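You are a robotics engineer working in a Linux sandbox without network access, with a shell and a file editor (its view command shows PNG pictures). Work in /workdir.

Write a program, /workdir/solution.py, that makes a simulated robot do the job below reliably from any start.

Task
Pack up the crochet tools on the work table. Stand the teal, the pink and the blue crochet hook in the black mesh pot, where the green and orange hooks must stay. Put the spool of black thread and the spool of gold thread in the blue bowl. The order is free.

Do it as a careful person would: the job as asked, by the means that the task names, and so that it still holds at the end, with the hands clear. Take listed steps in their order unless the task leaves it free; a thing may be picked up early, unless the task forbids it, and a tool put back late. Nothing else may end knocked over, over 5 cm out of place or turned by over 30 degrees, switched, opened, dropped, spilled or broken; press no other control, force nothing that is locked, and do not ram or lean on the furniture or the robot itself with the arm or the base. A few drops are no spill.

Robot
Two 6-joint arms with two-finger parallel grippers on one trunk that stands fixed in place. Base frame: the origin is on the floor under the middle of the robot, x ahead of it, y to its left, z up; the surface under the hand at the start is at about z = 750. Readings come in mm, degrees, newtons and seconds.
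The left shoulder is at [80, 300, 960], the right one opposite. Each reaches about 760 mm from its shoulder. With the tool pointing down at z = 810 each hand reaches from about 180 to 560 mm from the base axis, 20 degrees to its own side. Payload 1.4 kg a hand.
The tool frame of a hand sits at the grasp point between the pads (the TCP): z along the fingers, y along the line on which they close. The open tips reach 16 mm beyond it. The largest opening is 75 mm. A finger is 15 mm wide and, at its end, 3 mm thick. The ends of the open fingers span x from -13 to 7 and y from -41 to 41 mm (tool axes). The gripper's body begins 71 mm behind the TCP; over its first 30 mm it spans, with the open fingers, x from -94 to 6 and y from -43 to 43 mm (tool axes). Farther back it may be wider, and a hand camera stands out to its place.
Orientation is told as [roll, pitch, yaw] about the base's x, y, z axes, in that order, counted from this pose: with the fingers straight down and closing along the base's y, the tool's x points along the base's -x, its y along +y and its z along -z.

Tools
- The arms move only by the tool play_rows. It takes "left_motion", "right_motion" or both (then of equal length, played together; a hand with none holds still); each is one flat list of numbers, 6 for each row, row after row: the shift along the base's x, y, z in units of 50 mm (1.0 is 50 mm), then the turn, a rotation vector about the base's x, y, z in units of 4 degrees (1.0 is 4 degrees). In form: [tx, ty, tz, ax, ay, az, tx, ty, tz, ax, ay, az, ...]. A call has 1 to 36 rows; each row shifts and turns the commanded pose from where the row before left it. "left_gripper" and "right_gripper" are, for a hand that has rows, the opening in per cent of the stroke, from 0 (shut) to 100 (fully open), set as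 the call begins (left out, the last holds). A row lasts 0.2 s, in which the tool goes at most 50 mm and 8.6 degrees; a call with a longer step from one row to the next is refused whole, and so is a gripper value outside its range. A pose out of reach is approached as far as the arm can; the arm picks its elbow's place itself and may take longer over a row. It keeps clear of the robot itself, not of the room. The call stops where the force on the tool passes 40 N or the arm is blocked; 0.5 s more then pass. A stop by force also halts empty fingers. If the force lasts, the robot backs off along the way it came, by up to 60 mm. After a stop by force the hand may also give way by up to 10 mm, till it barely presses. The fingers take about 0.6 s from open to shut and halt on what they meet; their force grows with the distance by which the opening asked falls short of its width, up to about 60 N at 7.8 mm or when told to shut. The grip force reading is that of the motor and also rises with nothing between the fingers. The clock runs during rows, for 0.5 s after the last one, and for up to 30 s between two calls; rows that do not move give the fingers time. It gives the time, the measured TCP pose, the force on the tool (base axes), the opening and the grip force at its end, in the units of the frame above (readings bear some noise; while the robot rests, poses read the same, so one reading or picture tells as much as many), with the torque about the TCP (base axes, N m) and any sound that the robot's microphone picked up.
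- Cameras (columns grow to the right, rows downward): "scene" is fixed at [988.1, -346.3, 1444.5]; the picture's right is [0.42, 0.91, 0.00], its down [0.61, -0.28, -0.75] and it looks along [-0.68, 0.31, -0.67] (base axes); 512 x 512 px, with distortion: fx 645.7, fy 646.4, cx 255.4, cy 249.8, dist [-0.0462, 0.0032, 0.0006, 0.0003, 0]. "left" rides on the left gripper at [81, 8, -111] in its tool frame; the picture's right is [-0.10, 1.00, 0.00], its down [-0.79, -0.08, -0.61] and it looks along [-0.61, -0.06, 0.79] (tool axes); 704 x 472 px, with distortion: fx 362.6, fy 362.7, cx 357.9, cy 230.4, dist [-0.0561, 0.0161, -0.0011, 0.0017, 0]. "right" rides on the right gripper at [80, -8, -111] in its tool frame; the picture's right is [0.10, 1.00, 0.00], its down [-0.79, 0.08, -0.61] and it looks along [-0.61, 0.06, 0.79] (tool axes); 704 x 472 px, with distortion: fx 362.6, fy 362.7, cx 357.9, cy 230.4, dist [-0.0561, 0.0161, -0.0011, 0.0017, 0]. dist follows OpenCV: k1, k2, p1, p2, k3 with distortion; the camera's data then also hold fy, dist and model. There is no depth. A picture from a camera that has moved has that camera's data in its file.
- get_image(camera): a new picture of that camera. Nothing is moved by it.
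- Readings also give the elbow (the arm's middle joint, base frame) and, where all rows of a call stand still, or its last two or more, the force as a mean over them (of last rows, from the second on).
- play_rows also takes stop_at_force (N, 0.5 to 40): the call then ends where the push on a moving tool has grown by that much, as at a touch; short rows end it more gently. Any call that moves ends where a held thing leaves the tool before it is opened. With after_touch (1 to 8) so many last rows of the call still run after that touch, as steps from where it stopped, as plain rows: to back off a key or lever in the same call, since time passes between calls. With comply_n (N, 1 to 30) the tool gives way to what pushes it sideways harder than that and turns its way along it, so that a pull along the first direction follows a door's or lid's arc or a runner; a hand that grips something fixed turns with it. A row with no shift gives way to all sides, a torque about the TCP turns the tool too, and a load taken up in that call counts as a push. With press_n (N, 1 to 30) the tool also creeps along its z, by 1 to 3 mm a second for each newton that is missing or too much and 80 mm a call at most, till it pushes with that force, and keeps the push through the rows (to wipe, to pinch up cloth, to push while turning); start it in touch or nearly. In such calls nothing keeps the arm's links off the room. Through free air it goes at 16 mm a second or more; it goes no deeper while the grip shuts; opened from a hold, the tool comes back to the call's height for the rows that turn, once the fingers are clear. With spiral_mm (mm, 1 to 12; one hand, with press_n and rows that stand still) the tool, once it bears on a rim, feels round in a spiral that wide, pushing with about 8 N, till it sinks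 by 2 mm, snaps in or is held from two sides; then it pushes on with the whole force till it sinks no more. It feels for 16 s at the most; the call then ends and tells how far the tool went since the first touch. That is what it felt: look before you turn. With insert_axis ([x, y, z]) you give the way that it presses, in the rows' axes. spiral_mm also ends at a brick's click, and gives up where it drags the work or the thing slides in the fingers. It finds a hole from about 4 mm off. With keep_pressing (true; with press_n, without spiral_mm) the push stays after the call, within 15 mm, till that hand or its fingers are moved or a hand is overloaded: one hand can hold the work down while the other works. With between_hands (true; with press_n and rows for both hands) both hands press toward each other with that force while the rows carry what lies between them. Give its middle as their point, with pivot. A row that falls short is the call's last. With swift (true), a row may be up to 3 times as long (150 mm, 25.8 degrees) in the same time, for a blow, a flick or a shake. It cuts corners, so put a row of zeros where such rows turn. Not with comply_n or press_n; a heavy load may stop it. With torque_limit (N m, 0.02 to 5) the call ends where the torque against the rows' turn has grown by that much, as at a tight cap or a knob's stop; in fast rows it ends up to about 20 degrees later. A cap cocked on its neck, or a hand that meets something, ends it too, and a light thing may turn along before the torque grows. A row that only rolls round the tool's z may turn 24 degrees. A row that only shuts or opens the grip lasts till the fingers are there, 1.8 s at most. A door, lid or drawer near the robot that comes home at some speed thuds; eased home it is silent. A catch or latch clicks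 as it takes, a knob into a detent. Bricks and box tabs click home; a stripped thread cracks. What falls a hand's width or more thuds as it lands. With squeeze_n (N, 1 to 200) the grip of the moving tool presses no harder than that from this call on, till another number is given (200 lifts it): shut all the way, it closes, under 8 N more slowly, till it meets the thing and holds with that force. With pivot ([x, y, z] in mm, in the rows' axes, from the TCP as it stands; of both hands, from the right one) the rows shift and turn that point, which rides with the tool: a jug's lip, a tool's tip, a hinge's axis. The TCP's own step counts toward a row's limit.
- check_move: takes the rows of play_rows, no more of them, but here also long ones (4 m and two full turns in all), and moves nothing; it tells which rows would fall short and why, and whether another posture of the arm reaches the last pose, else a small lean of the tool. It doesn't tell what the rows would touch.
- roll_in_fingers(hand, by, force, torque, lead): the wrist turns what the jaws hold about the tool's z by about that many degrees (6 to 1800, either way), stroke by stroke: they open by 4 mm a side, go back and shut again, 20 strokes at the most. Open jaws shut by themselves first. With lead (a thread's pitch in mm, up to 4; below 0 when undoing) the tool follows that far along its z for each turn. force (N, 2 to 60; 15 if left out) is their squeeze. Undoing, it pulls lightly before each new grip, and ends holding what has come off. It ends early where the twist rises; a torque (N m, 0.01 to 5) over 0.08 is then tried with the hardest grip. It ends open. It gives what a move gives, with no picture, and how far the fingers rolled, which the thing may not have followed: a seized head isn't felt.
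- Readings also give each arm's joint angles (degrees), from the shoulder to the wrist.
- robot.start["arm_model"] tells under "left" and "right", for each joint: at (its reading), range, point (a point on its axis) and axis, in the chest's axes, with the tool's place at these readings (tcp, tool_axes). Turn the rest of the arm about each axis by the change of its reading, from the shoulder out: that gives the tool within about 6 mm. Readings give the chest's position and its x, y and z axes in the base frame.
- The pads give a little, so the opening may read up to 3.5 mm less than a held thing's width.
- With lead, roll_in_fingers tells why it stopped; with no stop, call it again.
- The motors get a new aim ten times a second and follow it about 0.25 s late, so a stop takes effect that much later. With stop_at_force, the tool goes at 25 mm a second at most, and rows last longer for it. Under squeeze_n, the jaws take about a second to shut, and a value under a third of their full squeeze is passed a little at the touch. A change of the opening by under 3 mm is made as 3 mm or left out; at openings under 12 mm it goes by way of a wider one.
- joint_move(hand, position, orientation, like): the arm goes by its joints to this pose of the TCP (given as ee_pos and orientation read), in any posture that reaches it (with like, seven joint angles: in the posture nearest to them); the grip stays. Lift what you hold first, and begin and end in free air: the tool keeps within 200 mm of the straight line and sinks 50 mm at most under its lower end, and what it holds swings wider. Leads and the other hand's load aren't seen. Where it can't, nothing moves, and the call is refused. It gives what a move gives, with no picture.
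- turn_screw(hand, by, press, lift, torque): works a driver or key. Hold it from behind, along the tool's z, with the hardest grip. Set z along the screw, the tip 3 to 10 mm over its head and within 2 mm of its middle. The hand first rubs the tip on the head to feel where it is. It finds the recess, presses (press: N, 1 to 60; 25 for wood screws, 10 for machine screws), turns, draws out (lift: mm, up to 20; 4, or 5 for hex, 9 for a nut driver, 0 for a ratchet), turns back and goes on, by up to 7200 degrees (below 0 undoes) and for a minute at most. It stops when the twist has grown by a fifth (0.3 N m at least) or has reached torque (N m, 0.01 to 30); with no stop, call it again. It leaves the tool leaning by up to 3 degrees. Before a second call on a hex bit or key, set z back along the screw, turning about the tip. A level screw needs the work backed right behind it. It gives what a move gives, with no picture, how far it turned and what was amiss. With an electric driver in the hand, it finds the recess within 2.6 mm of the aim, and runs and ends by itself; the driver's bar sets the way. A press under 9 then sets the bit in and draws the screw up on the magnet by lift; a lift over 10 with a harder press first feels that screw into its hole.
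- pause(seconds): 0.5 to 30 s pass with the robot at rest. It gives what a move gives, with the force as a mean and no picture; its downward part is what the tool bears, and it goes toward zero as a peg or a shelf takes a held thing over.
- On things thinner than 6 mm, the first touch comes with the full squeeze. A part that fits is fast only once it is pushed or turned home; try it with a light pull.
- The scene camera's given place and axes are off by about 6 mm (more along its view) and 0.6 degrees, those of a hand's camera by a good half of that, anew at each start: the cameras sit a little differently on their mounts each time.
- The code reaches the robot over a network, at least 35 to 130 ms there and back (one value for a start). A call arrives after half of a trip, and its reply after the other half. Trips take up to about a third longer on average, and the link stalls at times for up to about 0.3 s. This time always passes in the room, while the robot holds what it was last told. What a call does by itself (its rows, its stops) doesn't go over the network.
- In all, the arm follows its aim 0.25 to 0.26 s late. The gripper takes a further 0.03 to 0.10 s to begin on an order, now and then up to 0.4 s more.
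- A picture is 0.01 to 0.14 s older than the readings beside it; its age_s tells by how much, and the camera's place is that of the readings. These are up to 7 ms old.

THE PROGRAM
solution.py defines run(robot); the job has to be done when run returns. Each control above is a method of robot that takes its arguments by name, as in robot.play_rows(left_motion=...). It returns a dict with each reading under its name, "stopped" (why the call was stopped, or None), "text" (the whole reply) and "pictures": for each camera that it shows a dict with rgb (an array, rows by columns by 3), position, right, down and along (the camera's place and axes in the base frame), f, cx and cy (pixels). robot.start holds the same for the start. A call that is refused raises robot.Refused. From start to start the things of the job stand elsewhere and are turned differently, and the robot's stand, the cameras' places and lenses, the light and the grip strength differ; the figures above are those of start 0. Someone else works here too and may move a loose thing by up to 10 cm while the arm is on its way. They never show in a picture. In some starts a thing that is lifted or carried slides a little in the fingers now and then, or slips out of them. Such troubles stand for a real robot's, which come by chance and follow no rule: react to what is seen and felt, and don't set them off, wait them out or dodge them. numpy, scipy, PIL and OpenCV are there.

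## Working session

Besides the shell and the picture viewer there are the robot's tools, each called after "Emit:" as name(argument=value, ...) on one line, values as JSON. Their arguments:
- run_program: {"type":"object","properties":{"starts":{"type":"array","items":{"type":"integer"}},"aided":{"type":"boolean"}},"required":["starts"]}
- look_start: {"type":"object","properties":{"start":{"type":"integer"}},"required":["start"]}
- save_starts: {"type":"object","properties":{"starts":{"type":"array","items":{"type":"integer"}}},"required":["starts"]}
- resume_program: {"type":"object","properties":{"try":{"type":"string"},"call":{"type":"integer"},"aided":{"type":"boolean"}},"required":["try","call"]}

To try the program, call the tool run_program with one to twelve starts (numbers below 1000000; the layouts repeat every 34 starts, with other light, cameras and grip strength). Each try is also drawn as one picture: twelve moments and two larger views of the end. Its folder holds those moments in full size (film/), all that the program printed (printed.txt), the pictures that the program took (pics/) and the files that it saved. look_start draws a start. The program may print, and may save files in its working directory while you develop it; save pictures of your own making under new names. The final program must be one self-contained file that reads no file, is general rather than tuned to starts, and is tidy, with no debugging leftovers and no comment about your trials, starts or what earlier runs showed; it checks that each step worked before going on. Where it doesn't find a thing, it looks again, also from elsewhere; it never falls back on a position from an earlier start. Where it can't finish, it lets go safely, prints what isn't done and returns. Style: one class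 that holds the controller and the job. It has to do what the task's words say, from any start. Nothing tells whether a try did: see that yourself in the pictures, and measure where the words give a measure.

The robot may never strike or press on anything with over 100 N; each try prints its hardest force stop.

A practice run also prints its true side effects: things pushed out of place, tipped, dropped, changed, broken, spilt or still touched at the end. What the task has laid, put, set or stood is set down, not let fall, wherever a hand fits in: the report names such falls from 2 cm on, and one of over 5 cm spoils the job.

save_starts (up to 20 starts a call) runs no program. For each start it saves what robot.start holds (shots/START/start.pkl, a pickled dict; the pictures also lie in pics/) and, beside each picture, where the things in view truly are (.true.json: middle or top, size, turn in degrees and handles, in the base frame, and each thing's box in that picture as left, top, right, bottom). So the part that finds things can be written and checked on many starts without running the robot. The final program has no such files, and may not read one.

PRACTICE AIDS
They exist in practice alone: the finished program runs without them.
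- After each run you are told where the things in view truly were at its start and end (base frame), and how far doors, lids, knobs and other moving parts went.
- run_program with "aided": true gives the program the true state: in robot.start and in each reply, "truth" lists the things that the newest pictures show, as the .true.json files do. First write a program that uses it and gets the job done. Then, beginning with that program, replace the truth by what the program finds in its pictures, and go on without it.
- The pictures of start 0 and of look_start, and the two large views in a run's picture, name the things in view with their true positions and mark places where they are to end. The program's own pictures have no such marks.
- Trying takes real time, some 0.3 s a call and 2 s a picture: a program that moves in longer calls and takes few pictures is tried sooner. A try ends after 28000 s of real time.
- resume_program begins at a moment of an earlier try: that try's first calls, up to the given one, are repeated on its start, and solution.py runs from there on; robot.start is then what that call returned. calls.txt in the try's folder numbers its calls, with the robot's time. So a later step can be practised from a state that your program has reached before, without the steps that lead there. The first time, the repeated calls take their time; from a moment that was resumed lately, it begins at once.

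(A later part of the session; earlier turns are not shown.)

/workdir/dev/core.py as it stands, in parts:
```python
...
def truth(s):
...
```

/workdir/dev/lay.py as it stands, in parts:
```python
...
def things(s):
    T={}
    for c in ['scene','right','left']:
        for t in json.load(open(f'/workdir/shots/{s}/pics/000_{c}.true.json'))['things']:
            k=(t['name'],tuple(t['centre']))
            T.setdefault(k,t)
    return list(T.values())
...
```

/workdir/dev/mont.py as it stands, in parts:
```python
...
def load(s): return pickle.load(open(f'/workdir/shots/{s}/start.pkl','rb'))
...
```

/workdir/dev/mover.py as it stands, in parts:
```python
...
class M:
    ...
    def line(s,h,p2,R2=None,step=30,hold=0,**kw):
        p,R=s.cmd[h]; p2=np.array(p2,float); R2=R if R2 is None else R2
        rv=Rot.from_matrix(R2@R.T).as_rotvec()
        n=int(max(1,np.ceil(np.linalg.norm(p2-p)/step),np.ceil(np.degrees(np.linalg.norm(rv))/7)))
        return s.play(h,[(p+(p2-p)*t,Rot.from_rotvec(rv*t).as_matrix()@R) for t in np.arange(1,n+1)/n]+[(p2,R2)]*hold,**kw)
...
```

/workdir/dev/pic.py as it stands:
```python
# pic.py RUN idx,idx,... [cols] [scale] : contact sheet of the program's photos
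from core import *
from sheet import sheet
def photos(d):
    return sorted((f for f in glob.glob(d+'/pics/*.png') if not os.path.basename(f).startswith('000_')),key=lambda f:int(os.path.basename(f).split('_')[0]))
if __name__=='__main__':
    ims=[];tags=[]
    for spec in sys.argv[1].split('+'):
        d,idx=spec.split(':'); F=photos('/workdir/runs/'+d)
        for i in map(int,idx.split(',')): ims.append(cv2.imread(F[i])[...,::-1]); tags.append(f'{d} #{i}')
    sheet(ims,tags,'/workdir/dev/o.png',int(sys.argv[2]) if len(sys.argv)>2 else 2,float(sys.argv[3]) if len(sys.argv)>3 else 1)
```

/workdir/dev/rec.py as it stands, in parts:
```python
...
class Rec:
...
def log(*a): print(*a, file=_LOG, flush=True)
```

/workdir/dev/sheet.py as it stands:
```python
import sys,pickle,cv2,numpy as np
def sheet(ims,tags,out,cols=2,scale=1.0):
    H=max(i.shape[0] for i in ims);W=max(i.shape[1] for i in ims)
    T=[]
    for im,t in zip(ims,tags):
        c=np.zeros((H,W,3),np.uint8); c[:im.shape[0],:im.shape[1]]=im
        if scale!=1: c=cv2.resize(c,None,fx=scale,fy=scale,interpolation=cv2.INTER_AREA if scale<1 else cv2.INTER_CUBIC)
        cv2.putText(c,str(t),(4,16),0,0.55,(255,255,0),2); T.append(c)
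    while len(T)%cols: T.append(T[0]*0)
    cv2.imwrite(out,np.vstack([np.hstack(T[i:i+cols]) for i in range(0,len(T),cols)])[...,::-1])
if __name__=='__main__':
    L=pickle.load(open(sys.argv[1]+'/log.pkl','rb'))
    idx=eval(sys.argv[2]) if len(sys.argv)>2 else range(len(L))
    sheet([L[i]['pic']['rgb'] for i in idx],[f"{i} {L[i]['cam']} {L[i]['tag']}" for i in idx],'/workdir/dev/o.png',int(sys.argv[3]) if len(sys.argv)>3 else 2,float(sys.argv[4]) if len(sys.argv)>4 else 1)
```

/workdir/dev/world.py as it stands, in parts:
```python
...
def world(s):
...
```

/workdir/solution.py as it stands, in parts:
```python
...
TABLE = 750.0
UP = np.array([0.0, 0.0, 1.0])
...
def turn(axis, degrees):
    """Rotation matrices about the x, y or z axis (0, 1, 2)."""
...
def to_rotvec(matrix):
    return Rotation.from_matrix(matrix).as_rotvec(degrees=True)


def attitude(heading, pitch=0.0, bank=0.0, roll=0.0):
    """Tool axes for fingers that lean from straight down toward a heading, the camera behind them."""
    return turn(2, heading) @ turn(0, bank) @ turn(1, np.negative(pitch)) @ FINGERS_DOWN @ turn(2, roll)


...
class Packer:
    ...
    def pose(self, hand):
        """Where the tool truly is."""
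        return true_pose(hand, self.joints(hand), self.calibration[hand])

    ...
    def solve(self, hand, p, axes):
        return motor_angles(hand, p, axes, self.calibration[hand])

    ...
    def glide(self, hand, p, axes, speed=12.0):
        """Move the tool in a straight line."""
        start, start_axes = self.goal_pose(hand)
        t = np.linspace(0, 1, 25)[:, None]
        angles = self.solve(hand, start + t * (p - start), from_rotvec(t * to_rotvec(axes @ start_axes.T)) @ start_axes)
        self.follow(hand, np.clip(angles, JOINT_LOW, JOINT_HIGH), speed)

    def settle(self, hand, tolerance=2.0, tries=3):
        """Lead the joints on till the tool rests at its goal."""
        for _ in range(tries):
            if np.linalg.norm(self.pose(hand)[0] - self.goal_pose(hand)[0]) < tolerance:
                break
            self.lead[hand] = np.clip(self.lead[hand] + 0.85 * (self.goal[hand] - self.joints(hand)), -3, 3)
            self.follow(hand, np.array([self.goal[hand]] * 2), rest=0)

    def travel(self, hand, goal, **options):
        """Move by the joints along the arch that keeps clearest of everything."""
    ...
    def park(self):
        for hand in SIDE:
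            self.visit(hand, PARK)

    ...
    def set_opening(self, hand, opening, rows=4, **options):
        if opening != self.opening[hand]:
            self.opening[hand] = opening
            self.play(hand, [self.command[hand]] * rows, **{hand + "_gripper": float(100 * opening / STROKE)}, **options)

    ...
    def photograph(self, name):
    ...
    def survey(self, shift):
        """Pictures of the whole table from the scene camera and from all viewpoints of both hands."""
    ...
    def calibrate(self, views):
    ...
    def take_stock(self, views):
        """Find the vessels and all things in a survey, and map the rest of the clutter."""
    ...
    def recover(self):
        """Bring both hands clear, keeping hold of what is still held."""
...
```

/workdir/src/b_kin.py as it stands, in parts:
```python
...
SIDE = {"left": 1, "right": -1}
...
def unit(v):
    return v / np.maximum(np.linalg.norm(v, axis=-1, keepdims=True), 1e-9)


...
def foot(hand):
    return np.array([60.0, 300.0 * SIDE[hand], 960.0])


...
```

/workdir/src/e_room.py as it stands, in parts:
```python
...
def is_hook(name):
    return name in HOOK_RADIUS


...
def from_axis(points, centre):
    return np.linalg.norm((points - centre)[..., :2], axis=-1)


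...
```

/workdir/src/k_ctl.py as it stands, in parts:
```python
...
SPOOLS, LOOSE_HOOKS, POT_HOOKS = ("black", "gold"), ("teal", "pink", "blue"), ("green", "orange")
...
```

```bash
cd /workdir && ls dev runs && cat dev/build.sh dev/trace.py dev/rec.py dev/brief.sh dev/core.py dev/world.py pic.py dev/lag.py
```

```text
dev:
brief.sh
build.sh
cal.py
cam.py
col.py
core.py
e1.py
e2.py
e3.py
e4.py
edge_left.npy
edge_right.npy
fake.py
fitmodel.py
fr.py
kin.py
lag.py
lay.py
loc.py
m0.png
m1.png
maps.py
maps0.png
maps1.png
mont.py
mover.py
o.png
o2.png
p1.py
p2.py
pic.py
pnp.py
pnp_005_start2.pkl
poses_2.pkl
poses_3.pkl
poses_9.pkl
rec.py
see1.py
sheet.py
trace.py
v1.py
v2.py
v3.py
world.py

runs:
003_start0
004_start7
005_start2
005_start3
005_start9
006_start12
006_start4
007_start0
007_start15
007_start16
007_start20
007_start25
007_start31
007_start7
007_start8
008_start0
009_start0
010_start0
011_start1
011_start16
011_start2
011_start3
011_start31
011_start7
cd /workdir && cat src/*.py dev/rec.py dev/trace.py > solution.py && python -c "import ast;ast.parse(open('solution.py').read())" && wc -l solution.py
def _short(x):
    if isinstance(x, np.ndarray): return np.array2string(x.ravel()[:9], precision=1, separator=',').replace(' ', '')
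    if isinstance(x, Record):
        d = x.__dict__
        if 'rgb' in d: return 'view'
        if 'axes' in d:
            z = x.axes[:, 2]
            return f"<{x.hand} p{_short(x.p)} hd{np.degrees(np.arctan2(z[1],z[0])):.0f} pit{np.degrees(np.arccos(np.clip(-z[2],-1,1))):.0f} yt{np.degrees(np.arcsin(x.axes[2,1])):.0f} c{x.cost:.1f} " + ' '.join(f'{k}={_short(d[k])}' for k in ('opening', 'style', 'up', 'gap', 'ends') if k in d) + '>'
        return '<' + ' '.join(f'{k}={_short(v)}' for k, v in d.items() if k not in ('spots',)) + '>'
    if isinstance(x, (float, np.floating)): return f'{x:.2f}'
    if isinstance(x, dict) and len(x) > 3: return '.'
    if isinstance(x, dict): return '{' + ' '.join(f'{k}:{_short(v)}' for k, v in x.items()) + '}'
    return str(x) if isinstance(x, (str, int, bool, np.bool_, type(None))) else '.'
_depth = [0]; _M = [None]; _quiet = [0]
def _state(m, h):
    p, a = m.pose(h); g, ga = m.goal_pose(h)
    return f"at{_short(p)} err{_short(p-g)} rot{np.linalg.norm(to_rotvec(a@ga.T)):.1f} w{m.width(h):.1f} g{m.reading[h+'_grip_force']:.0f} F{_short(np.array(m.reading[h+'_wrist_force']))}"
def _wrap(owner, name, enter=False, state=False, quiet=False):
    f = owner[name] if isinstance(owner, dict) else getattr(owner, name)
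    def g(*a, **k):
        m = _M[0]; args = ' '.join(s for s in map(_short, a) if s != '.' and s != 'view' and len(s) < 200)
        if name in ('glide',): args = ' '.join(map(_short, a[1:3]))
        if name == 'travel': args = a[1]
        if enter and not _quiet[0]: log(' ' * _depth[0] + f'[{len(m.robot.calls)}] {name} {args}')
        _depth[0] += enter; _quiet[0] += quiet; n = len(m.robot.calls)
        try: r = f(*a, **k)
        except Setback as e:
            if not getattr(e, 'told', 0): log(f'!!! [{len(m.robot.calls)}] {name}: {e}'); e.told = 1
            raise
        finally: _depth[0] -= enter; _quiet[0] -= quiet
        if not _quiet[0]:
            if state and len(m.robot.calls) > n: log(' ' * _depth[0] + f'[{len(m.robot.calls)}] {name} {args} -> {_state(m, a[1])}')
            elif not state and (not enter or r is not None and not isinstance(r, list)): log(' ' * _depth[0] + f'{name} {args} -> {_short(r)}')
        return r
    if isinstance(owner, dict): owner[name] = g
    else: setattr(owner, name, g)
def _catch(name):
    f = getattr(Packer, name)
    def g(self, *a, **k):
        try: return f(self, *a, **k)
        except Setback as e: log(f'!!! [{len(self.robot.calls)}] {name}: {e}'); e.told = 1; raise
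    setattr(Packer, name, g)
def _trace():
    for n in 'take_spool place_spool take_hook put_down stand_hook inspect_pot inspect_bowl grasp release recover approach take_stock'.split(): _wrap(Packer, n, enter=True)
    for n in 'survey'.split(): _wrap(Packer, n, enter=True, quiet=True)
    for n in 'park'.split(): _wrap(Packer, n, quiet=True, state=False)
    for n in 'check_grip check_vessel play'.split(): _catch(n)
    for n in 'travel glide settle set_opening'.split(): _wrap(Packer, n, state=True)
    for n in 'plan_spool_pick plan_spool_drop plan_hook_pick plan_insertion plan_lay plan_view measure_grip'.split(): _wrap(Packer, n)
    for n in 'insertion_styles plan_relay identify'.split(): _wrap(Packer, n, quiet=True)
    for n in 'find_hook find_spool aim_at_spool aim_at_hook find_bowl find_pot'.split(): _wrap(globals(), n)
    f = Packer.photograph
    def g(self, name):
        v = f(self, name); self.shots = getattr(self, 'shots', 0) + 1
        _POSES.append((name, v.place, v.axes, v.arms, dict(self.things), self.bowl, self.pot, self.load and self.load.name))
        if not _quiet[0]: log(' ' * _depth[0] + f'[{len(self.robot.calls)}] photo #{self.shots - 1} {name}')
        return v
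    Packer.photograph = g
_POSES = []
def run(robot):
    r = Rec(robot); m = Packer(r); _M[0] = m; _trace(); t = _time.time(); c = _time.process_time()
    try: m.work()
    except Exception: log(_tb.format_exc()); print('EXC', _tb.format_exc()[-300:])
    log('real', _time.time() - t, 'cpu', _time.process_time() - c)
    r.save(); _pickle.dump((_POSES, m.calibration, m.seat, m.heights, m.table), open('poses.pkl', 'wb'))


# ---- development wrapper (not part of the final program)
import pickle as _pickle, time as _time, traceback as _tb
np.set_printoptions(suppress=True, precision=1, linewidth=200)
class Rec:
    def __init__(s, robot):
        s._r = robot; s.start = robot.start; s.Refused = robot.Refused; s.calls = []; s.truth = robot.start.get('truth')
    def __getattr__(s, name):
        f = getattr(s._r, name)
        def g(**kw):
            r = f(**kw); s.truth = r.get('truth', s.truth)
            s.calls.append((name, kw, {k: v for k, v in r.items() if k != 'text'})); return r
        return g
    def save(s):
        calls = []
        for n, kw, r in s.calls:
            r = dict(r); r['pictures'] = {c: {k: v for k, v in p.items() if k != 'rgb'} for c, p in r.get('pictures', {}).items()}; calls.append((n, kw, r))
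        _pickle.dump((s.start, calls), open('rec.pkl', 'wb'))
_LOG = open('log.txt', 'w')
def log(*a): print(*a, file=_LOG, flush=True)
# key events of the runs given
for d in "$@"; do echo "== $d"; grep -E '!!!|^\[[0-9]+\] (take_spool|take_hook|put_down|survey)|Traceback|Error|^real' $d/log.txt | cut -c1-170 | sed -E 's/^\[([0-9]+)\] take_(spool|hook) /\1:/; s/^\[([0-9]+)\] put_down.*/\1:LAY/; s/^\[([0-9]+)\] survey.*/\1:SURVEY/' | tr '\n' ' '; echo; done
import glob,pickle,os,sys,cv2
def src(*names):
    return "\n".join(open(f'/workdir/src/{n}').read() for n in names)
exec(compile(src(*sorted(f for f in os.listdir('/workdir/src') if f.endswith('.py'))),'core_src','exec'))
np.set_printoptions(suppress=True, precision=1, linewidth=200)
def load_rec(d):
    start,calls=pickle.load(open(d+'/rec.pkl','rb'))
    files=sorted((f for f in glob.glob(d+'/pics/*.png') if not os.path.basename(f).startswith('000_')),key=lambda f:int(os.path.basename(f).split('_')[0]))
    k=0
    for i,(n,kw,r) in enumerate(calls):
        for c,p in r.get('pictures',{}).items():
            assert files[k].endswith(c+'.png'),(files[k],c)
            p['rgb']=cv2.imread(files[k])[...,::-1].copy(); p['file']=files[k]; k+=1
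    return start,calls
class Refused(Exception): pass
class Replay:
    """Hands out the recorded replies in order."""
    def __init__(s,d):
        s.start,s.calls=load_rec(d); s.i=0; s.Refused=Refused
    def __getattr__(s,name):
        def g(**kw):
            n,k,r=s.calls[s.i]; s.i+=1
            assert n==name,(n,name,s.i)
            return r
        return g
import json
def truth(s):
    from lay import things
    T=things(s%34); out={}
    hooks=[t for t in T if t['name']=='crochet hook']
    for t in hooks:
        w,h=t['size'][1:]
        n=('teal' if w==6 else 'pink' if w==7 else 'blue') if t['tilt']<20 else ('green' if w==6 else 'orange')
        out[n]=t
    sp=[t for t in T if t['name']=='thread spool']
    out['black'],out['gold']=sp if len(sp)==2 else (None,sp[0])
    for t in T:
        if t['name']=='hook pot': out['pot']=t
        if t['name']=='sorting bowl': out['bowl']=t
    return out
def rod_truth(t):
    y,e=np.radians([t['yaw'],t['tilt']]); d=np.array([np.cos(y)*np.cos(e),np.sin(y)*np.cos(e),np.sin(e)])
    return np.array(t['centre'])+np.outer([-1,1],d)*t['size'][0]/2
def cached(s):
    d,views=pickle.load(open(f'/workdir/cache/s{s}.pkl','rb'))
    m=Packer.__new__(Packer); m.__dict__.update(d); return m,views
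ALL=[0,4,7,8,12,15,16,20,25,31]

def run_views(d, idx):
    """(Packer, views) for photos of a run, with the poses that the program had for them."""
    d='/workdir/runs/'+d; start,calls=pickle.load(open(d+'/rec.pkl','rb')); P,cal,seat,H,tab=pickle.load(open(d+'/poses.pkl','rb'))[:5]
    F=sorted((f for f in glob.glob(d+'/pics/*.png') if not os.path.basename(f).startswith('000_')),key=lambda f:int(os.path.basename(f).split('_')[0]))
    pics=[(c,p) for n,kw,r in calls for c,p in r.get('pictures',{}).items()]
    class R: pass
    R.start=start; m=Packer(R); m.calibration,m.seat,m.heights,m.table=cal,seat,H,tab; views=[]
    scene=next((p[1:3] for p in P[13:] if p[0]=='scene'),None)
    for i in idx:
        c,p=pics[i]; v=make_view(c,dict(p,rgb=cv2.imread(F[i])[...,::-1].copy())); v.arms=P[i][3]; v.index=i
        if c in SIDE: v.q=v.arms[c][0]; v.place,v.axes=camera_pose(c,v.q,seat[c],cal[c])
        elif scene: v.place,v.axes=scene
        m.prepare(v,4); views.append(v)
    j=max(idx[-1],13); m.things,m.bowl,m.pot=P[min(j,len(P)-1)][4:7]
    return m,views
def draw(v,pts,col=(255,255,0),im=None):
    im=v.rgb.copy() if im is None else im
    for u in project(v,np.reshape(pts,(-1,3))): cv2.circle(im,(int(round(u[0])),int(round(u[1]))),1,col,-1)
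    return im
from core import *
import time
BALL=unit(np.array(np.meshgrid(*[[-1.0,0,1]]*3)).reshape(3,-1).T)
def base():
    f='/workdir/cache/base.pkl'
    if not os.path.exists(f):
        m,views=cached(4); T=truth(4)
        for v in views: develop(v)
        shapes=[(rod_truth(T[n])[:,None]+8*BALL).reshape(-1,3) for n in LOOSE_HOOKS]
        shapes+=[(np.array(T[n]['centre'])+np.outer([-28,28],UP)[:,None]+ring(14,12)).reshape(-1,3) for n in SPOOLS]
        b=find_bowl(views); shapes.append(np.vstack([b.centre+ring(58,24),b.centre-UP*25+ring(54,24),b.centre-UP*46+ring(36,24)]))
        p=find_pot(views); shapes.append(np.vstack([p.centre+ring(43,24),p.centre-UP*98+ring(42,24)]))
        pickle.dump(measure_ground(views,shapes),open(f,'wb'))
    return pickle.load(open(f,'rb'))
BLACK={}
def world(s):
    class R: start=pickle.load(open(f'/workdir/shots/{s}/start.pkl','rb'))
    m=Packer(R); T=truth(s); H,tab=base()
    sh=(np.array(T['pot']['centre'][:2])-[620,-220])/GROUND_STEP
    m.heights=ndimage.shift(H,sh,order=0); m.table=ndimage.shift(tab,sh,order=0,mode='nearest'); m.field=distance_field(m.heights)
    m.pot=np.append(T['pot']['centre'][:2],POT_RIM); m.bowl=np.append(T['bowl']['centre'][:2],BOWL_RIM)
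    for n in HOOK_RADIUS: m.things[n]=rod_truth(T[n])
    for n in SPOOLS:
        if T[n]: m.things[n]=np.array(T[n]['centre'])+np.outer([-28,28],UP)
    parked={h:inverse(h,np.array([330,340*SIDE[h],985.]),attitude(0,5)) for h in SIDE}
    m.joints=lambda h:parked[h]
    return m
def att(A):
    z=A[:,2]; return f"hd {np.degrees(np.arctan2(z[1],z[0])):.0f} pit {np.degrees(np.arccos(-z[2])):.0f} yt {np.degrees(np.arcsin(A[2,1])):.0f}"
def desc(pl): return 'None' if pl is None else f"c {pl.cost:.1f} room {pl.room:.0f} m {pl.margin:.0f} {att(pl.axes)}"
from core import *
def rows_of(d):
    start,calls=pickle.load(open(d+'/rec.pkl','rb'))
    def rp(r,h): return np.array(r[h+'_ee_pos'],float), Rotation.from_euler('xyz',r[h+'_orientation'],degrees=True).as_matrix()@FINGERS_DOWN
    cmd={h:rp(start,h) for h in SIDE}; out=[]; prev={h:inverse(h,*cmd[h]) for h in SIDE}
    for i,(n,kw,r) in enumerate(calls):
        if n!='play_rows': continue
        for h in SIDE:
            if h+'_motion' in kw:
                p,a=cmd[h]; Q=[inverse(h,p,a)]
                for row in np.reshape(kw[h+'_motion'],(-1,6)):
                    p=p+row[:3]*50; a=from_rotvec(row[3:]*4)@a; Q.append(inverse(h,p,a))
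                cmd[h]=p,a; q=inverse(h,*rp(r,h))
                out.append(Record(i=i,hand=h,Q=np.array(Q),q=q,q0=prev[h],kw=kw,r=r)); prev[h]=q
    return out
if __name__=='__main__':
    for d in sys.argv[1:]:
        R=rows_of(d); print(d)
        for j in range(6):
            X=[];Y=[]
            for c in R:
                if len(c.Q)<6: continue
                dq=c.Q[-1,j]-c.Q[-5,j]
                if abs(dq)<1.5: continue
                g=joint_error(c.hand,c.q,np.array([0]*9+[1.,1,1,1]+[0]*6))[j]
                X.append([np.sign(dq),np.sign(dq)*abs(g),g,1]); Y.append(c.q[j]-c.Q[-1,j])
            X=np.array(X);Y=np.array(Y)
            if len(Y)<8: continue
            s=''
            for cols in ([0],[0,3],[0,1,2]):
                b=np.linalg.lstsq(X[:,cols],Y,rcond=None)[0]; s+=f' | {np.round(b,3).tolist()} sd {np.std(Y-X[:,cols]@b):.2f}'
            print(' J',j+1,len(Y),f'g {np.abs(X[:,2]).mean():.1f}',s)cat: pic.py: No such file or directory
```

```bash
cd /workdir && cat dev/pic.py dev/lay.py; sh dev/brief.sh runs/011_* | cut -c1-1500; ls shots | wc -l; ls cache
```

```text
# pic.py RUN idx,idx,... [cols] [scale] : contact sheet of the program's photos
from core import *
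from sheet import sheet
def photos(d):
    return sorted((f for f in glob.glob(d+'/pics/*.png') if not os.path.basename(f).startswith('000_')),key=lambda f:int(os.path.basename(f).split('_')[0]))
if __name__=='__main__':
    ims=[];tags=[]
    for spec in sys.argv[1].split('+'):
        d,idx=spec.split(':'); F=photos('/workdir/runs/'+d)
        for i in map(int,idx.split(',')): ims.append(cv2.imread(F[i])[...,::-1]); tags.append(f'{d} #{i}')
    sheet(ims,tags,'/workdir/dev/o.png',int(sys.argv[2]) if len(sys.argv)>2 else 2,float(sys.argv[3]) if len(sys.argv)>3 else 1)
import json,pickle,numpy as np
def things(s):
    T={}
    for c in ['scene','right','left']:
        for t in json.load(open(f'/workdir/shots/{s}/pics/000_{c}.true.json'))['things']:
            k=(t['name'],tuple(t['centre']))
            T.setdefault(k,t)
    return list(T.values())
if __name__=='__main__':
  for s in range(40):
    st=pickle.load(open(f'/workdir/shots/{s}/start.pkl','rb'))
    T=things(s)
    print('==',s,'cam',st['pictures']['scene']['position'],round(st['pictures']['scene']['f']),'L',st['left_ee_pos'],'R',st['right_ee_pos'],st['chest position'])
    for n in ['crochet hook','thread spool','hook pot','sorting bowl']:
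        print('   ',n,[(tuple(int(v) for v in t['centre']),int(t['size'][1]),int(t['yaw']),t['tilt']) for t in T if t['name']==n])
== runs/011_start1
0:SURVEY 31:black 57:gold 83:teal 93:LAY 103:teal 136:pink 174:blue !!! [185] check_grip: the blue hook is not between the fingers 191:SURVEY 219:blue !!! [252] stand_hook: the blue hook is not seen standing in the pot 256:SURVEY real 543.873348236084 cpu 62.444474177 
== runs/011_start16
0:SURVEY 31:black !!! [45] check_vessel: the bowl is not where it was 50:SURVEY !!! [89] check_vessel: the bowl is not where it was 92:SURVEY 119:gold 142:teal 179:pink 182:pink !!! [189] check_grip: the pink hook is not between the fingers 195:SURVEY 223:gold !!! [223] take_spool: no hand can take the gold spool 225:SURVEY 252:blue 288:gold !!! [288] take_spool: no hand can take the gold spool 290:SURVEY 317:gold !!! [317] take_spool: no hand can take the gold spool 319:SURVEY 346:pink !!! [348] approach: the pink hook is not where it was 352:SURVEY 379:pink !!! [381] approach: the pink hook is not where it was 385:SURVEY 412:gold !!! [412] take_spool: no hand can take the gold spool 414:SURVEY 441:gold !!! [441] take_spool: no hand can take the gold spool 443:SURVEY 470:pink 503:gold !!! [503] take_spool: no hand can take the gold spool 505:SURVEY 532:teal !!! [536] approach: the teal hook is not where it was 539:SURVEY real 1056.9688398838043 cpu 173.129012925 
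== runs/011_start2
0:SURVEY 31:black 56:gold 80:teal !!! [83] play: the right arm's move was cut short (stopped in row 3 (right hand): the force on the tool passed its limit at 40 N (the readings are from after the stop); t !!! [85] play: the right arm's move was cut short (stopped in row 7 (right hand): the force on the tool passed its limit at 40 N (the readings are from after the stop); t !!! [87] play: the right arm's move was cut short (stopped in row 5 (right hand): the force on the tool passed its limit at 40 N (the readings are from after the stop); t !!! [90] play: the right arm's move was cut short (stopped in row 2 (right hand): the force on the tool passed its limit at 40 N (the readings are from after the stop); t !!! [92] play: the right arm's move was cut short (stopped in row 6 (right hand): the force on the tool passed its limit at 40 N (the readings are from after the stop); t !!! [94] play: the right arm's move was cut short (stopped in row 5 (right hand): the force on the tool passed its limit at 40 N (the readings are from after the stop); t !!! [96] play: the right arm's move was cut short (stopped in row 6 (right hand): the force on the tool passed its limit at 40 N (the readings are from after the stop); t !!! [98] play: the right arm's move was cut short (stopped in row 5 (right hand): the force on the tool passed its limit at 40 N (the readings are from after the stop); t !!! [100] play: the right arm's move was cut short (stopped in row 4 (right hand): the force on th
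== runs/011_start3
0:SURVEY 31:black 53:gold 74:teal !!! [87] check_vessel: the pot is not where it was 92:SURVEY !!! [122] check_vessel: the pot is not where it was 127:SURVEY !!! [157] check_vessel: the pot is not where it was 162:SURVEY 189:LAY 197:gold !!! [197] take_spool: no hand can take the gold spool 199:SURVEY 227:teal !!! [239] check_vessel: the pot is not where it was 244:SURVEY !!! [274] check_vessel: the pot is not where it was 279:SURVEY !!! [309] check_vessel: the pot is not where it was 314:SURVEY 341:LAY 349:pink !!! [368] check_vessel: the pot is not where it was 373:SURVEY !!! [404] check_vessel: the pot is not where it was 409:SURVEY !!! [443] check_vessel: the pot is not where it was 449:SURVEY 476:LAY 483:pink !!! [499] check_vessel: the pot is not where it was 504:SURVEY !!! [534] check_vessel: the pot is not where it was 539:SURVEY !!! [569] check_vessel: the pot is not where it was 574:SURVEY 601:LAY 608:blue !!! [620] check_vessel: the pot is not where it was 625:SURVEY !!! [655] check_vessel: the pot is not where it was 660:SURVEY !!! [690] check_vessel: the pot is not where it was 695:SURVEY 722:LAY 729:blue !!! [743] check_vessel: the pot is not where it was 748:SURVEY !!! [778] check_vessel: the pot is not where it was 783:LAY real 1880.3648669719696 cpu 194.444771302 
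== runs/011_start31
0:SURVEY 31:black 59:gold 85:teal 95:LAY 105:teal 134:pink 137:pink !!! [154] check_vessel: the pot is not where it was 159:SURVEY 209:blue !!! [225] play: the right arm's move was cut short (out of reach) !!! [227] play: the left arm's move was cut short (out of reach) 233:SURVEY !!! [260] take_stock: the bowl or the pot is not in sight 263:SURVEY !!! [290] take_stock: the bowl or the pot is not in sight 293:SURVEY !!! [320] take_stock: the bowl or the pot is not in sight 323:SURVEY !!! [350] take_stock: the bowl or the pot is not in sight 353:SURVEY !!! [380] take_stock: the bowl or the pot is not in sight 383:SURVEY !!! [410] take_stock: the bowl or the pot is not in sight 413:SURVEY !!! [440] take_stock: the bowl or the pot is not in sight 443:SURVEY !!! [470] take_stock: the bowl or the pot is not in sight 473:SURVEY !!! [500] take_stock: the bowl or the pot is not in sight 503:SURVEY !!! [530] take_stock: the bowl or the pot is not in sight 533:SURVEY !!! [560] take_stock: the bowl or the pot is not in sight 563:SURVEY !!! [590] take_stock: the bowl or the pot is not in sight 593:SURVEY !!! [620] take_stock: the bowl or the pot is not in sight 623:SURVEY !!! [650] take_stock: the bowl or the pot is not in sight 653:SURVEY !!! [680] take_stock: the bowl or the pot is not in sight 683:LAY real 1238.868536233902 cpu 71.399404753 
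== runs/011_start7
0:SURVEY 31:black !!! [39] check_grip: the black spool is not between the fingers 45:SURVEY 73:black !!! [76] approach: the black spool is not where it was 80:SURVEY 108:gold 134:teal 146:LAY 156:teal 188:pink 224:blue !!! [232] check_grip: the blue hook is not between the fingers 238:SURVEY 266:blue 281:LAY 288:black !!! [288] take_spool: no hand can take the black spool 290:SURVEY 318:blue !!! [334] check_vessel: the pot is not where it was 339:SURVEY !!! [376] play: the right arm's move was cut short (out of reach) !!! [378] play: the left arm's move was cut short (out of reach) 384:SURVEY !!! [416] play: the right arm's move was cut short (out of reach) 422:SURVEY 449:LAY 457:black !!! [457] take_spool: no hand can take the black spool 459:SURVEY 487:blue !!! [504] play: the right arm's move was cut short (out of reach) !!! [506] play: the left arm's move was cut short (out of reach) 512:SURVEY !!! [543] check_vessel: the pot is not where it was 548:SURVEY !!! [582] play: the right arm's move was cut short (out of reach) !!! [584] play: the left arm's move was cut short (out of reach) 590:SURVEY 617:LAY 626:black !!! [626] take_spool: no hand can take the black spool 628:SURVEY 656:black !!! [656] take_spool: no hand can take the black spool 658:SURVEY 685:blue !!! [699] check_vessel: the pot is not where it was 704:SURVEY !!! [735] check_vessel: the pot is not where it was 740:LAY real 1684.656985282898 cpu 315.676251113 
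40
base.pkl
s0.pkl
s12.pkl
s15.pkl
s16.pkl
s20.pkl
s25.pkl
s31.pkl
s4.pkl
s7.pkl
s8.pkl
sw12.pkl
sw4.pkl
sw7.pkl
```

View /workdir/start0/pics/000_scene.png

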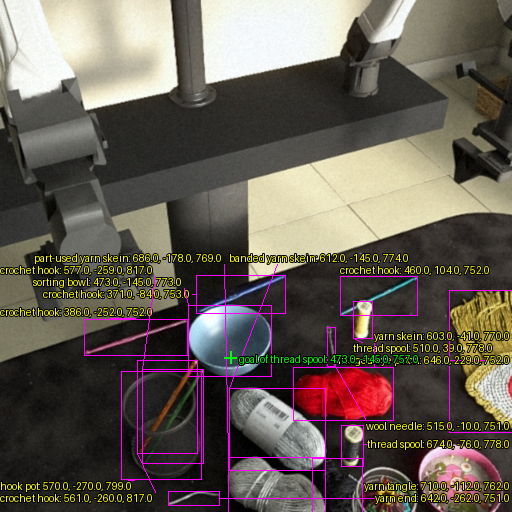

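```bash
cd /workdir/dev && cat > f1.py <<'EOF'
from core import *
D=[]
for d in sorted(glob.glob('/workdir/runs/*')):
    if not os.path.exists(d+'/rec.pkl'): continue
    start,calls=pickle.load(open(d+'/rec.pkl','rb'))[:2]
    for n,kw,r in calls:
        for h in SIDE:
            if h+'_motion' in kw:
                D.append((r[h+'_joint angles'][3],np.linalg.norm(r[h+'_wrist_force']),bool(r['stopped']),int(d.split('start')[1])))
D=np.array(D,float)
for a,b in [(0,18),(18,21),(21,24),(24,27),(27,30),(30,33),(33,36),(36,40),(40,45),(45,50),(50,60),(60,80),(80,180)]:
    k=(D[:,0]>=a)&(D[:,0]<b)
    if k.any(): print(a,b,k.sum(),'F pct',np.percentile(D[k,1],[50,90,100]),'stops',int(D[k,2].sum()),sorted(set(D[k,3].astype(int).tolist())))
print()
for s in range(34):
    T=truth(s); o=''
    for n in SPOOLS:
        if T[n]: c=np.array(T[n]['centre']); o+=f" {n} {c[:2].astype(int)} R {min(from_axis(c,foot(h)) for h in SIDE):.0f}"
    print(s,o,'pot',np.array(T['pot']['centre'][:2],int),f"R {from_axis(np.array(T['pot']['centre']),foot('right')):.0f}")
EOF
python f1.py
```

```text
0 18 1 F pct [6.7 6.7 6.7] stops 0 [3]
18 21 4 F pct [4.9 8.3 9.4] stops 0 [3, 7, 31]
21 24 9 F pct [ 7.2 14.  32.5] stops 1 [2, 3, 7, 31]
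24 27 27 F pct [ 8.3 29.7 39. ] stops 12 [2, 7, 31]
27 30 23 F pct [ 5.  11.1 34.4] stops 5 [1, 2, 3, 4, 7, 31]
30 33 46 F pct [ 5.8 11.7 14.5] stops 0 [0, 2, 3, 4, 7, 8, 16, 20, 25, 31]
33 36 33 F pct [ 7.7  9.5 13.4] stops 0 [0, 1, 2, 3, 4, 7, 12, 15, 16, 31]
36 40 49 F pct [ 5.3  8.8 14.5] stops 0 [0, 1, 3, 7, 16, 31]
40 45 114 F pct [ 5.   9.  16.1] stops 0 [0, 1, 2, 3, 4, 7, 16, 31]
45 50 118 F pct [ 4.6  9.  13.9] stops 0 [0, 1, 2, 3, 4, 7, 12, 16, 31]
50 60 281 F pct [ 4.9  7.9 15. ] stops 0 [0, 1, 2, 3, 4, 7, 8, 12, 15, 16, 20, 25, 31]
60 80 786 F pct [ 3.9  6.1 11.6] stops 0 [0, 1, 2, 3, 4, 7, 8, 12, 15, 16, 20, 25, 31]
80 180 950 F pct [ 3.6  5.  10.2] stops 0 [0, 1, 2, 3, 4, 7, 8, 12, 15, 16, 20, 25, 31]

0  black [674 -76] R 654 gold [510  39] R 520 pot [ 570 -270] R 511
1  black [718  38] R 708 gold [710 184] R 660 pot [ 620 -170] R 575
2  black [713  93] R 685 gold [504  15] R 528 pot [ 620 -220] R 566
3  black [660  10] R 666 gold [642  65] R 628 pot [ 570 -270] R 511
4  black [717   6] R 720 gold [536  99] R 517 pot [ 620 -220] R 566
5  black [759  87] R 731 gold [736  28] R 729 pot [ 670 -270] R 611
6  black [740  30] R 732 gold [593  33] R 596 pot [ 670 -270] R 611
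7  black [762 -30] R 752 gold [678  24] R 677 pot [ 670 -270] R 611
8  black [753 -25] R 746 gold [633 113] R 603 pot [ 620 -220] R 566
9  black [654  85] R 632 gold [698 138] R 658 pot [ 620 -220] R 566
10  black [614 135] R 578 gold [665 140] R 626 pot [ 620 -170] R 575
11  black [643  97] R 617 gold [560 121] R 531 pot [ 620 -220] R 566
12  black [780 -28] R 770 gold [734  91] R 706 pot [ 670 -220] R 615
13  black [659  81] R 638 gold [528   0] R 556 pot [ 620 -220] R 566
14  black [711  67] R 691 gold [540  77] R 529 pot [ 620 -220] R 566
15  black [716 -76] R 693 gold [695  51] R 682 pot [ 620 -270] R 561
16  black [602  38] R 602 gold [483 177] R 441 pot [ 570 -270] R 511
17  black [713 -14] R 713 gold [681  50] R 669 pot [ 620 -270] R 561
18  black [704  83] R 680 gold [628 127] R 594 pot [ 670 -220] R 615
19  black [717  31] R 710 gold [717 101] R 686 pot [ 620 -170] R 575
20  black [724 180] R 675 gold [749 131] R 709 pot [ 670 -170] R 624
21  black [716  30] R 709 gold [632 118] R 600 pot [ 620 -220] R 566
22  black [702 131] R 664 gold [707 172] R 660 pot [ 620 -170] R 575
23  black [741 133] R 701 gold [635 128] R 600 pot [ 670 -170] R 624
24  black [656 133] R 619 gold [647 185] R 598 pot [ 620 -170] R 575
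25  black [740 -27] R 733 gold [684 130] R 647 pot [ 620 -220] R 566
26  black [720  53] R 705 gold [584  70] R 572 pot [ 620 -270] R 561
27  black [623  12] R 632 gold [746  92] R 717 pot [ 670 -220] R 615
28  black [689 158] R 645 gold [515 274] R 456 pot [ 620 -170] R 575
29  black [719 -31] R 712 gold [537 160] R 497 pot [ 620 -270] R 561
30  black [740  86] R 713 gold [644  73] R 627 pot [ 670 -220] R 615
31  black [773  25] R 764 gold [769 127] R 730 pot [ 670 -170] R 624
32  black [706  86] R 681 gold [593 138] R 557 pot [ 620 -220] R 566
33  black [709 103] R 678 gold [625  73] R 609 pot [ 670 -220] R 615
```

```bash
cd /workdir/dev && cat > t1.py <<'EOF'
from world import *
ims=[]
for s in (0,7,12,31):
    m=world(s); k=2
    im=cv2.applyColorMap(np.clip(m.heights*3,0,255).astype(np.uint8),cv2.COLORMAP_TURBO); im[~m.table]=60
    im=cv2.resize(im,None,fx=k,fy=k,interpolation=cv2.INTER_NEAREST)
    px=lambda p:(int((p[1]+500)/2.5*k),int((p[0]-270)/2.5*k))
    cv2.circle(im,px(m.pot),int(40/2.5*k),(255,255,255),1); cv2.circle(im,px(m.bowl),int(55/2.5*k),(255,255,0),1)
    for n,e in m.things.items():
        if is_hook(n): cv2.line(im,px(e[0]),px(e[1]),(255,0,255),1)
        else: cv2.circle(im,px(e[0]),8,(255,255,255) if n=='black' else (0,200,255),-1)
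    for h in SIDE:
        b=m.things['black'][0]; cv2.line(im,px(foot(h)),px(b),(200,200,200),1); cv2.circle(im,px(b-unit((b-foot(h))*[1,1,0])*150),12,(255,255,255),1)
    cv2.putText(im,str(s),(5,20),0,0.7,(255,255,255),2); ims.append(im)
cv2.imwrite('o.png',np.vstack([np.hstack(ims[:2]),np.hstack(ims[2:])]))
EOF
python t1.py
```

```text
(no output)
```

View /workdir/dev/o.png

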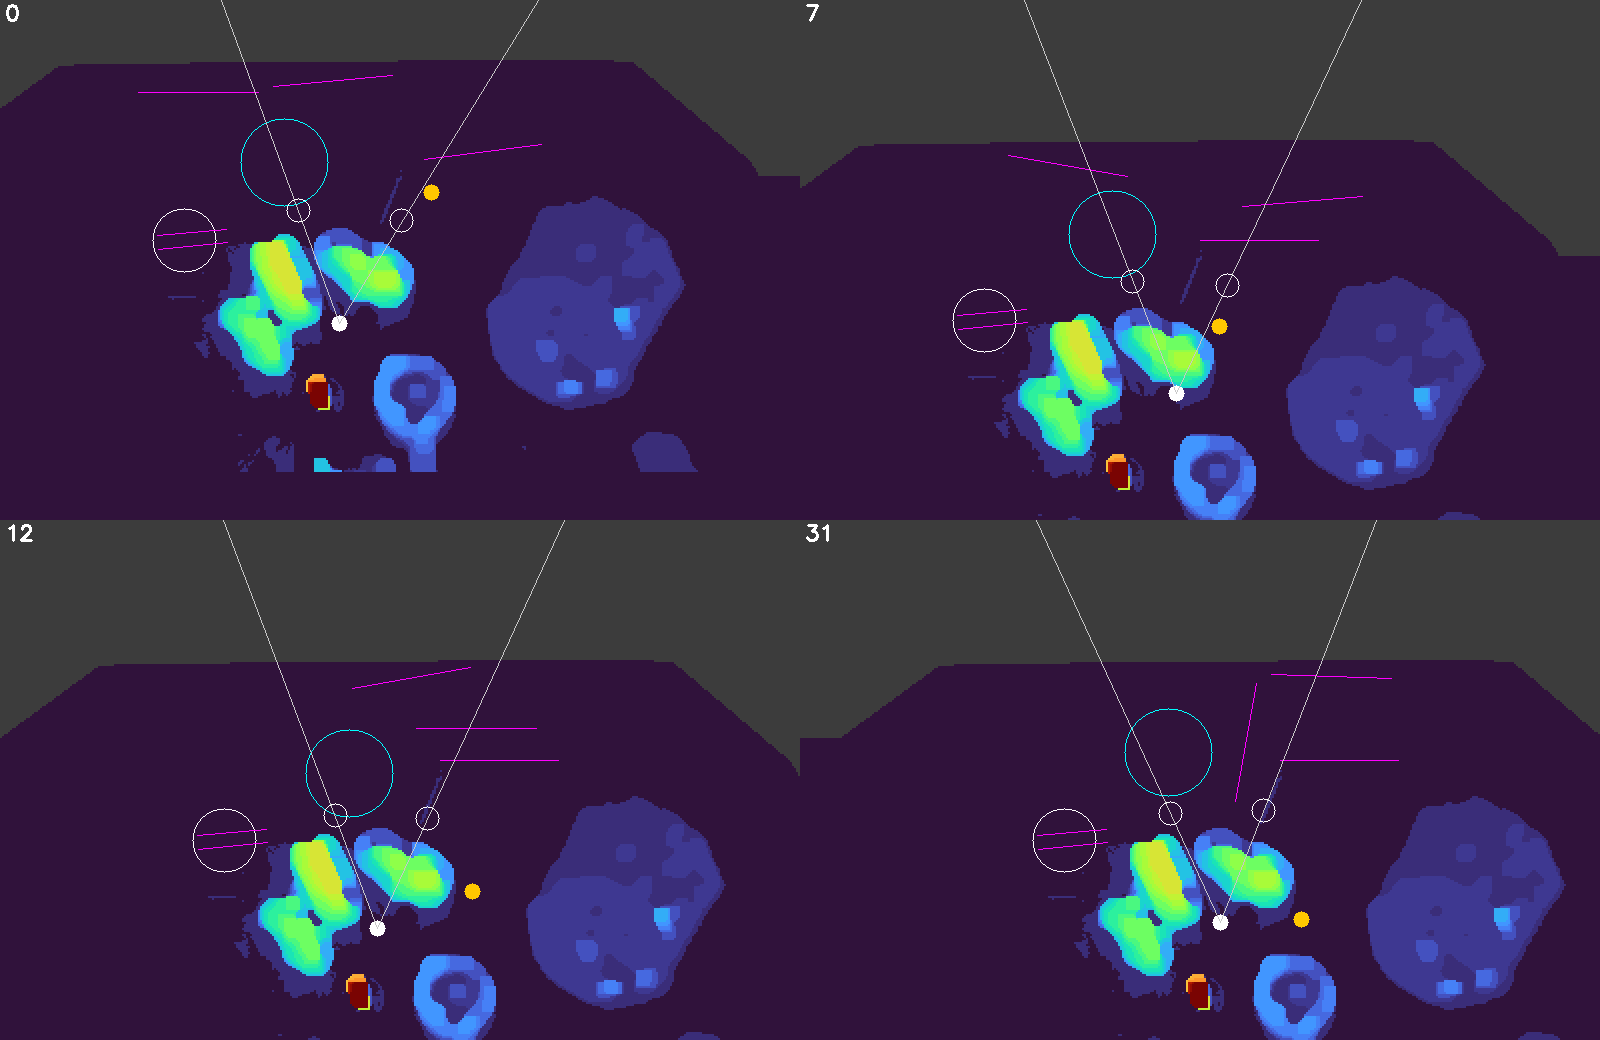

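```bash
cd /workdir && cat > dev/e5.py <<'EOF'
def run(robot):
    r = Rec(robot); m = Packer(r)
    views = m.survey((0,0,0)); m.calibrate(views); m.take_stock(views)
    h='right'; out=[]
    for pitch, roll in [(66,0),(76,0),(88,0),(80,30),(80,-30),(82,55),(82,-55)]:
        try:
            axes = attitude(-9, pitch, 0, roll)
            base = foot(h)*[1,1,0] + turn(2,-9)@[690.,0,0]
            cam = axes@[86,-8,-124]
            z0 = TABLE - cam[2] + 16
            m.travel(h, m.solve(h, base + UP*(z0+50), axes)); m.set_opening(h, 20)
            m.glide(h, base + UP*(z0+12), axes); m.settle(h, 1.0, 3)
            log('pitch', pitch, 'roll', roll, 'z0', z0)
            stuck = 0
            for dz in np.arange(9, -40, -3):
                if z0+dz < 768: break
                before = m.pose(h)
                m.glide(h, base + UP*(z0+dz), axes, 6.0)
                p, a = m.pose(h); c = p + a@[86,-8,-124]; c0 = before[0] + before[1]@[86,-8,-124]
                log(f'  dz {dz} tcp {p[2]:.1f} camz {c[2]-TABLE:.1f} rot {np.linalg.norm(to_rotvec(a@axes.T)):.1f} F', np.array(m.reading[h+'_wrist_force']))
                stuck = stuck + 1 if c0[2]-c[2] < 1.2 else 0
                if stuck == 2: break
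            if pitch in (88,) or roll == 55: m.photograph('scene')
            m.lead[h] = np.zeros(6); m.glide(h, base + UP*(z0+50), axes)
        except Setback as e:
            log('setback', e); m.recover()
    m.park()
EOF
cat src/*.py dev/rec.py dev/e5.py > solution.py
```

```text
(no output)
```

Emit:
run_program(starts=[0])

```text
start 0: the program ran to its end; ended at 201 s after 114 calls; force stops 0; side effects: none; picture: runs/012_start0/film.png
truly, at the start (base frame, mm): crochet hook middle [460.0, 104.0, 752.0], turned 97.0 degrees; hook pot middle [570.0, -270.0, 799.0], turned 0.0 degrees; crochet hook middle [386.0, -252.0, 752.0], turned -90.0 degrees; crochet hook middle [371.0, -84.0, 753.0], turned -85.0 degrees; thread spool middle [674.0, -76.0, 778.0], turned 114.0 degrees; sorting bowl middle [473.0, -145.0, 773.0], turned 93.0 degrees; thread spool middle [510.0, 39.0, 778.0], turned 123.0 degrees; crochet hook middle [561.0, -260.0, 817.0], turned 95.0 degrees; crochet hook middle [577.0, -259.0, 817.0], turned 96.0 degrees; yarn end middle [642.0, -262.0, 751.0]; banded yarn skein middle [612.0, -145.0, 774.0]; fringed eye patch middle [646.0, 229.0, 752.0], its own corners [[531.0, 176.0, 752.0], [728.0, 124.0, 752.0], [765.0, 266.0, 752.0], [573.0, 341.0, 752.0]], 100% lying open; part-used yarn skein middle [686.0, -178.0, 769.0]; wool needle middle [515.0, -10.0, 751.0], turned 158.0 degrees; yarn skein middle [603.0, -41.0, 770.0]; yarn tangle middle [710.0, -112.0, 762.0]
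truly, at the end (base frame, mm): crochet hook middle [460.0, 104.0, 752.0], turned 97.0 degrees; hook pot middle [571.0, -270.0, 799.0], turned 0.0 degrees; crochet hook middle [386.0, -252.0, 752.0], turned -90.0 degrees; crochet hook middle [371.0, -84.0, 753.0], turned -85.0 degrees; thread spool middle [674.0, -76.0, 778.0], turned 114.0 degrees; sorting bowl middle [473.0, -145.0, 773.0], turned 93.0 degrees; thread spool middle [510.0, 39.0, 778.0], turned 123.0 degrees; crochet hook middle [563.0, -261.0, 817.0], turned 94.0 degrees; crochet hook middle [574.0, -259.0, 816.0], turned 99.0 degrees; yarn end middle [642.0, -262.0, 751.0]; banded yarn skein middle [612.0, -145.0, 774.0]; fringed eye patch middle [646.0, 229.0, 752.0], its own corners [[531.0, 176.0, 752.0], [728.0, 124.0, 752.0], [765.0, 266.0, 752.0], [573.0, 341.0, 752.0]], 100% lying open; part-used yarn skein middle [686.0, -178.0, 769.0]; wool needle middle [515.0, -10.0, 751.0], turned 158.0 degrees
```

```bash
cd /workdir && cat runs/012_start0/log.txt | cut -c1-90
```

```text
pitch 66 roll 0 z0 794.1295656158644
  dz 9 tcp 804.5 camz 25.9 rot 0.2 F [-7.6  1.5  0.9]
  dz 6 tcp 802.7 camz 24.0 rot 0.2 F [-4.8  1.1  2.2]
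  dz 3 tcp 800.2 camz 21.8 rot 0.1 F [-5.8  0.7  1.2]
  dz 0 tcp 795.1 camz 17.5 rot 0.2 F [-7.   1.2  2.3]
  dz -3 tcp 794.9 camz 16.3 rot 0.2 F [-4.4  0.7  1.2]
  dz -6 tcp 790.3 camz 12.4 rot 0.2 F [-5.7  1.   2.2]
  dz -9 tcp 790.4 camz 11.8 rot 0.2 F [-7.2  1.   3.7]
  dz -12 tcp 791.0 camz 12.1 rot 0.3 F [-5.3  1.2  2.9]
pitch 76 roll 0 z0 819.447117405377
  dz 9 tcp 830.8 camz 27.1 rot 0.1 F [-2.3  1.5  2.1]
  dz 6 tcp 824.3 camz 21.3 rot 0.2 F [-5.1  0.4  2.6]
  dz 3 tcp 821.3 camz 18.6 rot 0.3 F [-4.7  1.4  3.1]
  dz 0 tcp 816.5 camz 14.5 rot 0.6 F [-5.3  1.2  1.3]
  dz -3 tcp 815.6 camz 12.8 rot 0.3 F [-6.2  0.4  3. ]
  dz -6 tcp 815.8 camz 12.6 rot 0.1 F [-5.8  0.8  3.1]
  dz -9 tcp 816.1 camz 12.4 rot 0.1 F [-7.6  1.5  4.9]
pitch 88 roll 0 z0 847.6200735325322
  dz 9 tcp 859.1 camz 27.0 rot 0.3 F [-3.7  0.2  1.5]
  dz 6 tcp 853.4 camz 22.1 rot 0.2 F [-8.9  1.1  3.8]
  dz 3 tcp 851.1 camz 19.9 rot 0.2 F [-4.8  0.   2.6]
  dz 0 tcp 847.2 camz 16.2 rot 0.3 F [-4.4  0.4  3.3]
  dz -3 tcp 844.3 camz 13.3 rot 0.3 F [-5.3  0.5  2.4]
  dz -6 tcp 845.0 camz 12.9 rot 0.3 F [-6.   1.7  3. ]
  dz -9 tcp 845.8 camz 12.8 rot 0.6 F [-5.8  1.   4.9]
pitch 80 roll 30 z0 821.7535507292596
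  dz 9 tcp 831.7 camz 26.3 rot 0.2 F [-3.7  0.9  3.6]
  dz 6 tcp 828.8 camz 23.0 rot 0.1 F [-4.3  1.4  2.8]
  dz 3 tcp 824.8 camz 19.5 rot 0.2 F [-5.1  1.3  2.6]
  dz 0 tcp 822.8 camz 17.3 rot 0.2 F [-4.7  2.4  2.2]
  dz -3 tcp 820.6 camz 14.5 rot 0.3 F [ 0.3 -0.1  0.4]
  dz -6 tcp 820.0 camz 13.7 rot 0.4 F [-6.3  1.8  3.6]
  dz -9 tcp 820.2 camz 13.6 rot 0.5 F [-6.8  2.9  4.9]
pitch 80 roll -30 z0 813.8750887051619
  dz 9 tcp 823.9 camz 24.9 rot 0.5 F [-7.3  0.6  4.1]
  dz 6 tcp 820.9 camz 22.1 rot 0.4 F [-1.8  0.   2.1]
  dz 3 tcp 817.8 camz 19.2 rot 0.3 F [-1.8  0.3  1.9]
  dz 0 tcp 813.4 camz 15.3 rot 0.1 F [-3.   0.   2.8]
  dz -3 tcp 813.2 camz 14.5 rot 0.3 F [-7.2  0.   3.2]
  dz -6 tcp 813.3 camz 14.3 rot 0.6 F [-6.4  0.9  4.5]
pitch 82 roll 55 z0 804.07949735567
  dz 9 tcp 814.5 camz 26.0 rot 0.2 F [-0.6  0.9  2.6]
  dz 6 tcp 807.8 camz 20.4 rot 0.3 F [-5.1  1.7  2.8]
  dz 3 tcp 804.9 camz 17.7 rot 0.4 F [-2.7  1.6  2. ]
  dz 0 tcp 801.7 camz 14.8 rot 0.5 F [-5.8  1.2  3. ]
  dz -3 tcp 802.5 camz 14.5 rot 0.2 F [-5.5  1.8  4.2]
  dz -6 tcp 803.4 camz 14.8 rot 0.6 F [-1.8  0.7  1.5]
pitch 82 roll -55 z0 791.1006155492097
  dz 9 tcp 813.2 camz 34.6 rot 1.6 F [-3.6 -0.4  6.7]
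  dz 6 tcp 813.8 camz 34.7 rot 1.8 F [-6.2  0.7  7.9]
```

```bash
cd /workdir/dev && for r in 011_start3 011_start16 011_start31 011_start7; do echo $r; grep -B6 'check_vessel: the' ../runs/$r/log.txt | grep -E 'photo' | awk '{print $3,$4}' | tr '\n' ' '; echo; done
```

```text
011_start3
#24 left #38 left #52 left #80 left #94 left #108 left #123 left #137 left #152 left #167 left #181 left #195 left #210 left #224 left #238 left #253 left #267 left 
011_start16
#14 left #15 scene #31 left #32 scene 
011_start31
#32 left 
011_start7
#88 left #158 left #213 left #227 left 
```

```bash
cd /workdir/dev && python pic.py 011_start3:24,123+011_start16:14,15+011_start31:32+011_start7:88 2 0.9
```

```text
(no output)
```

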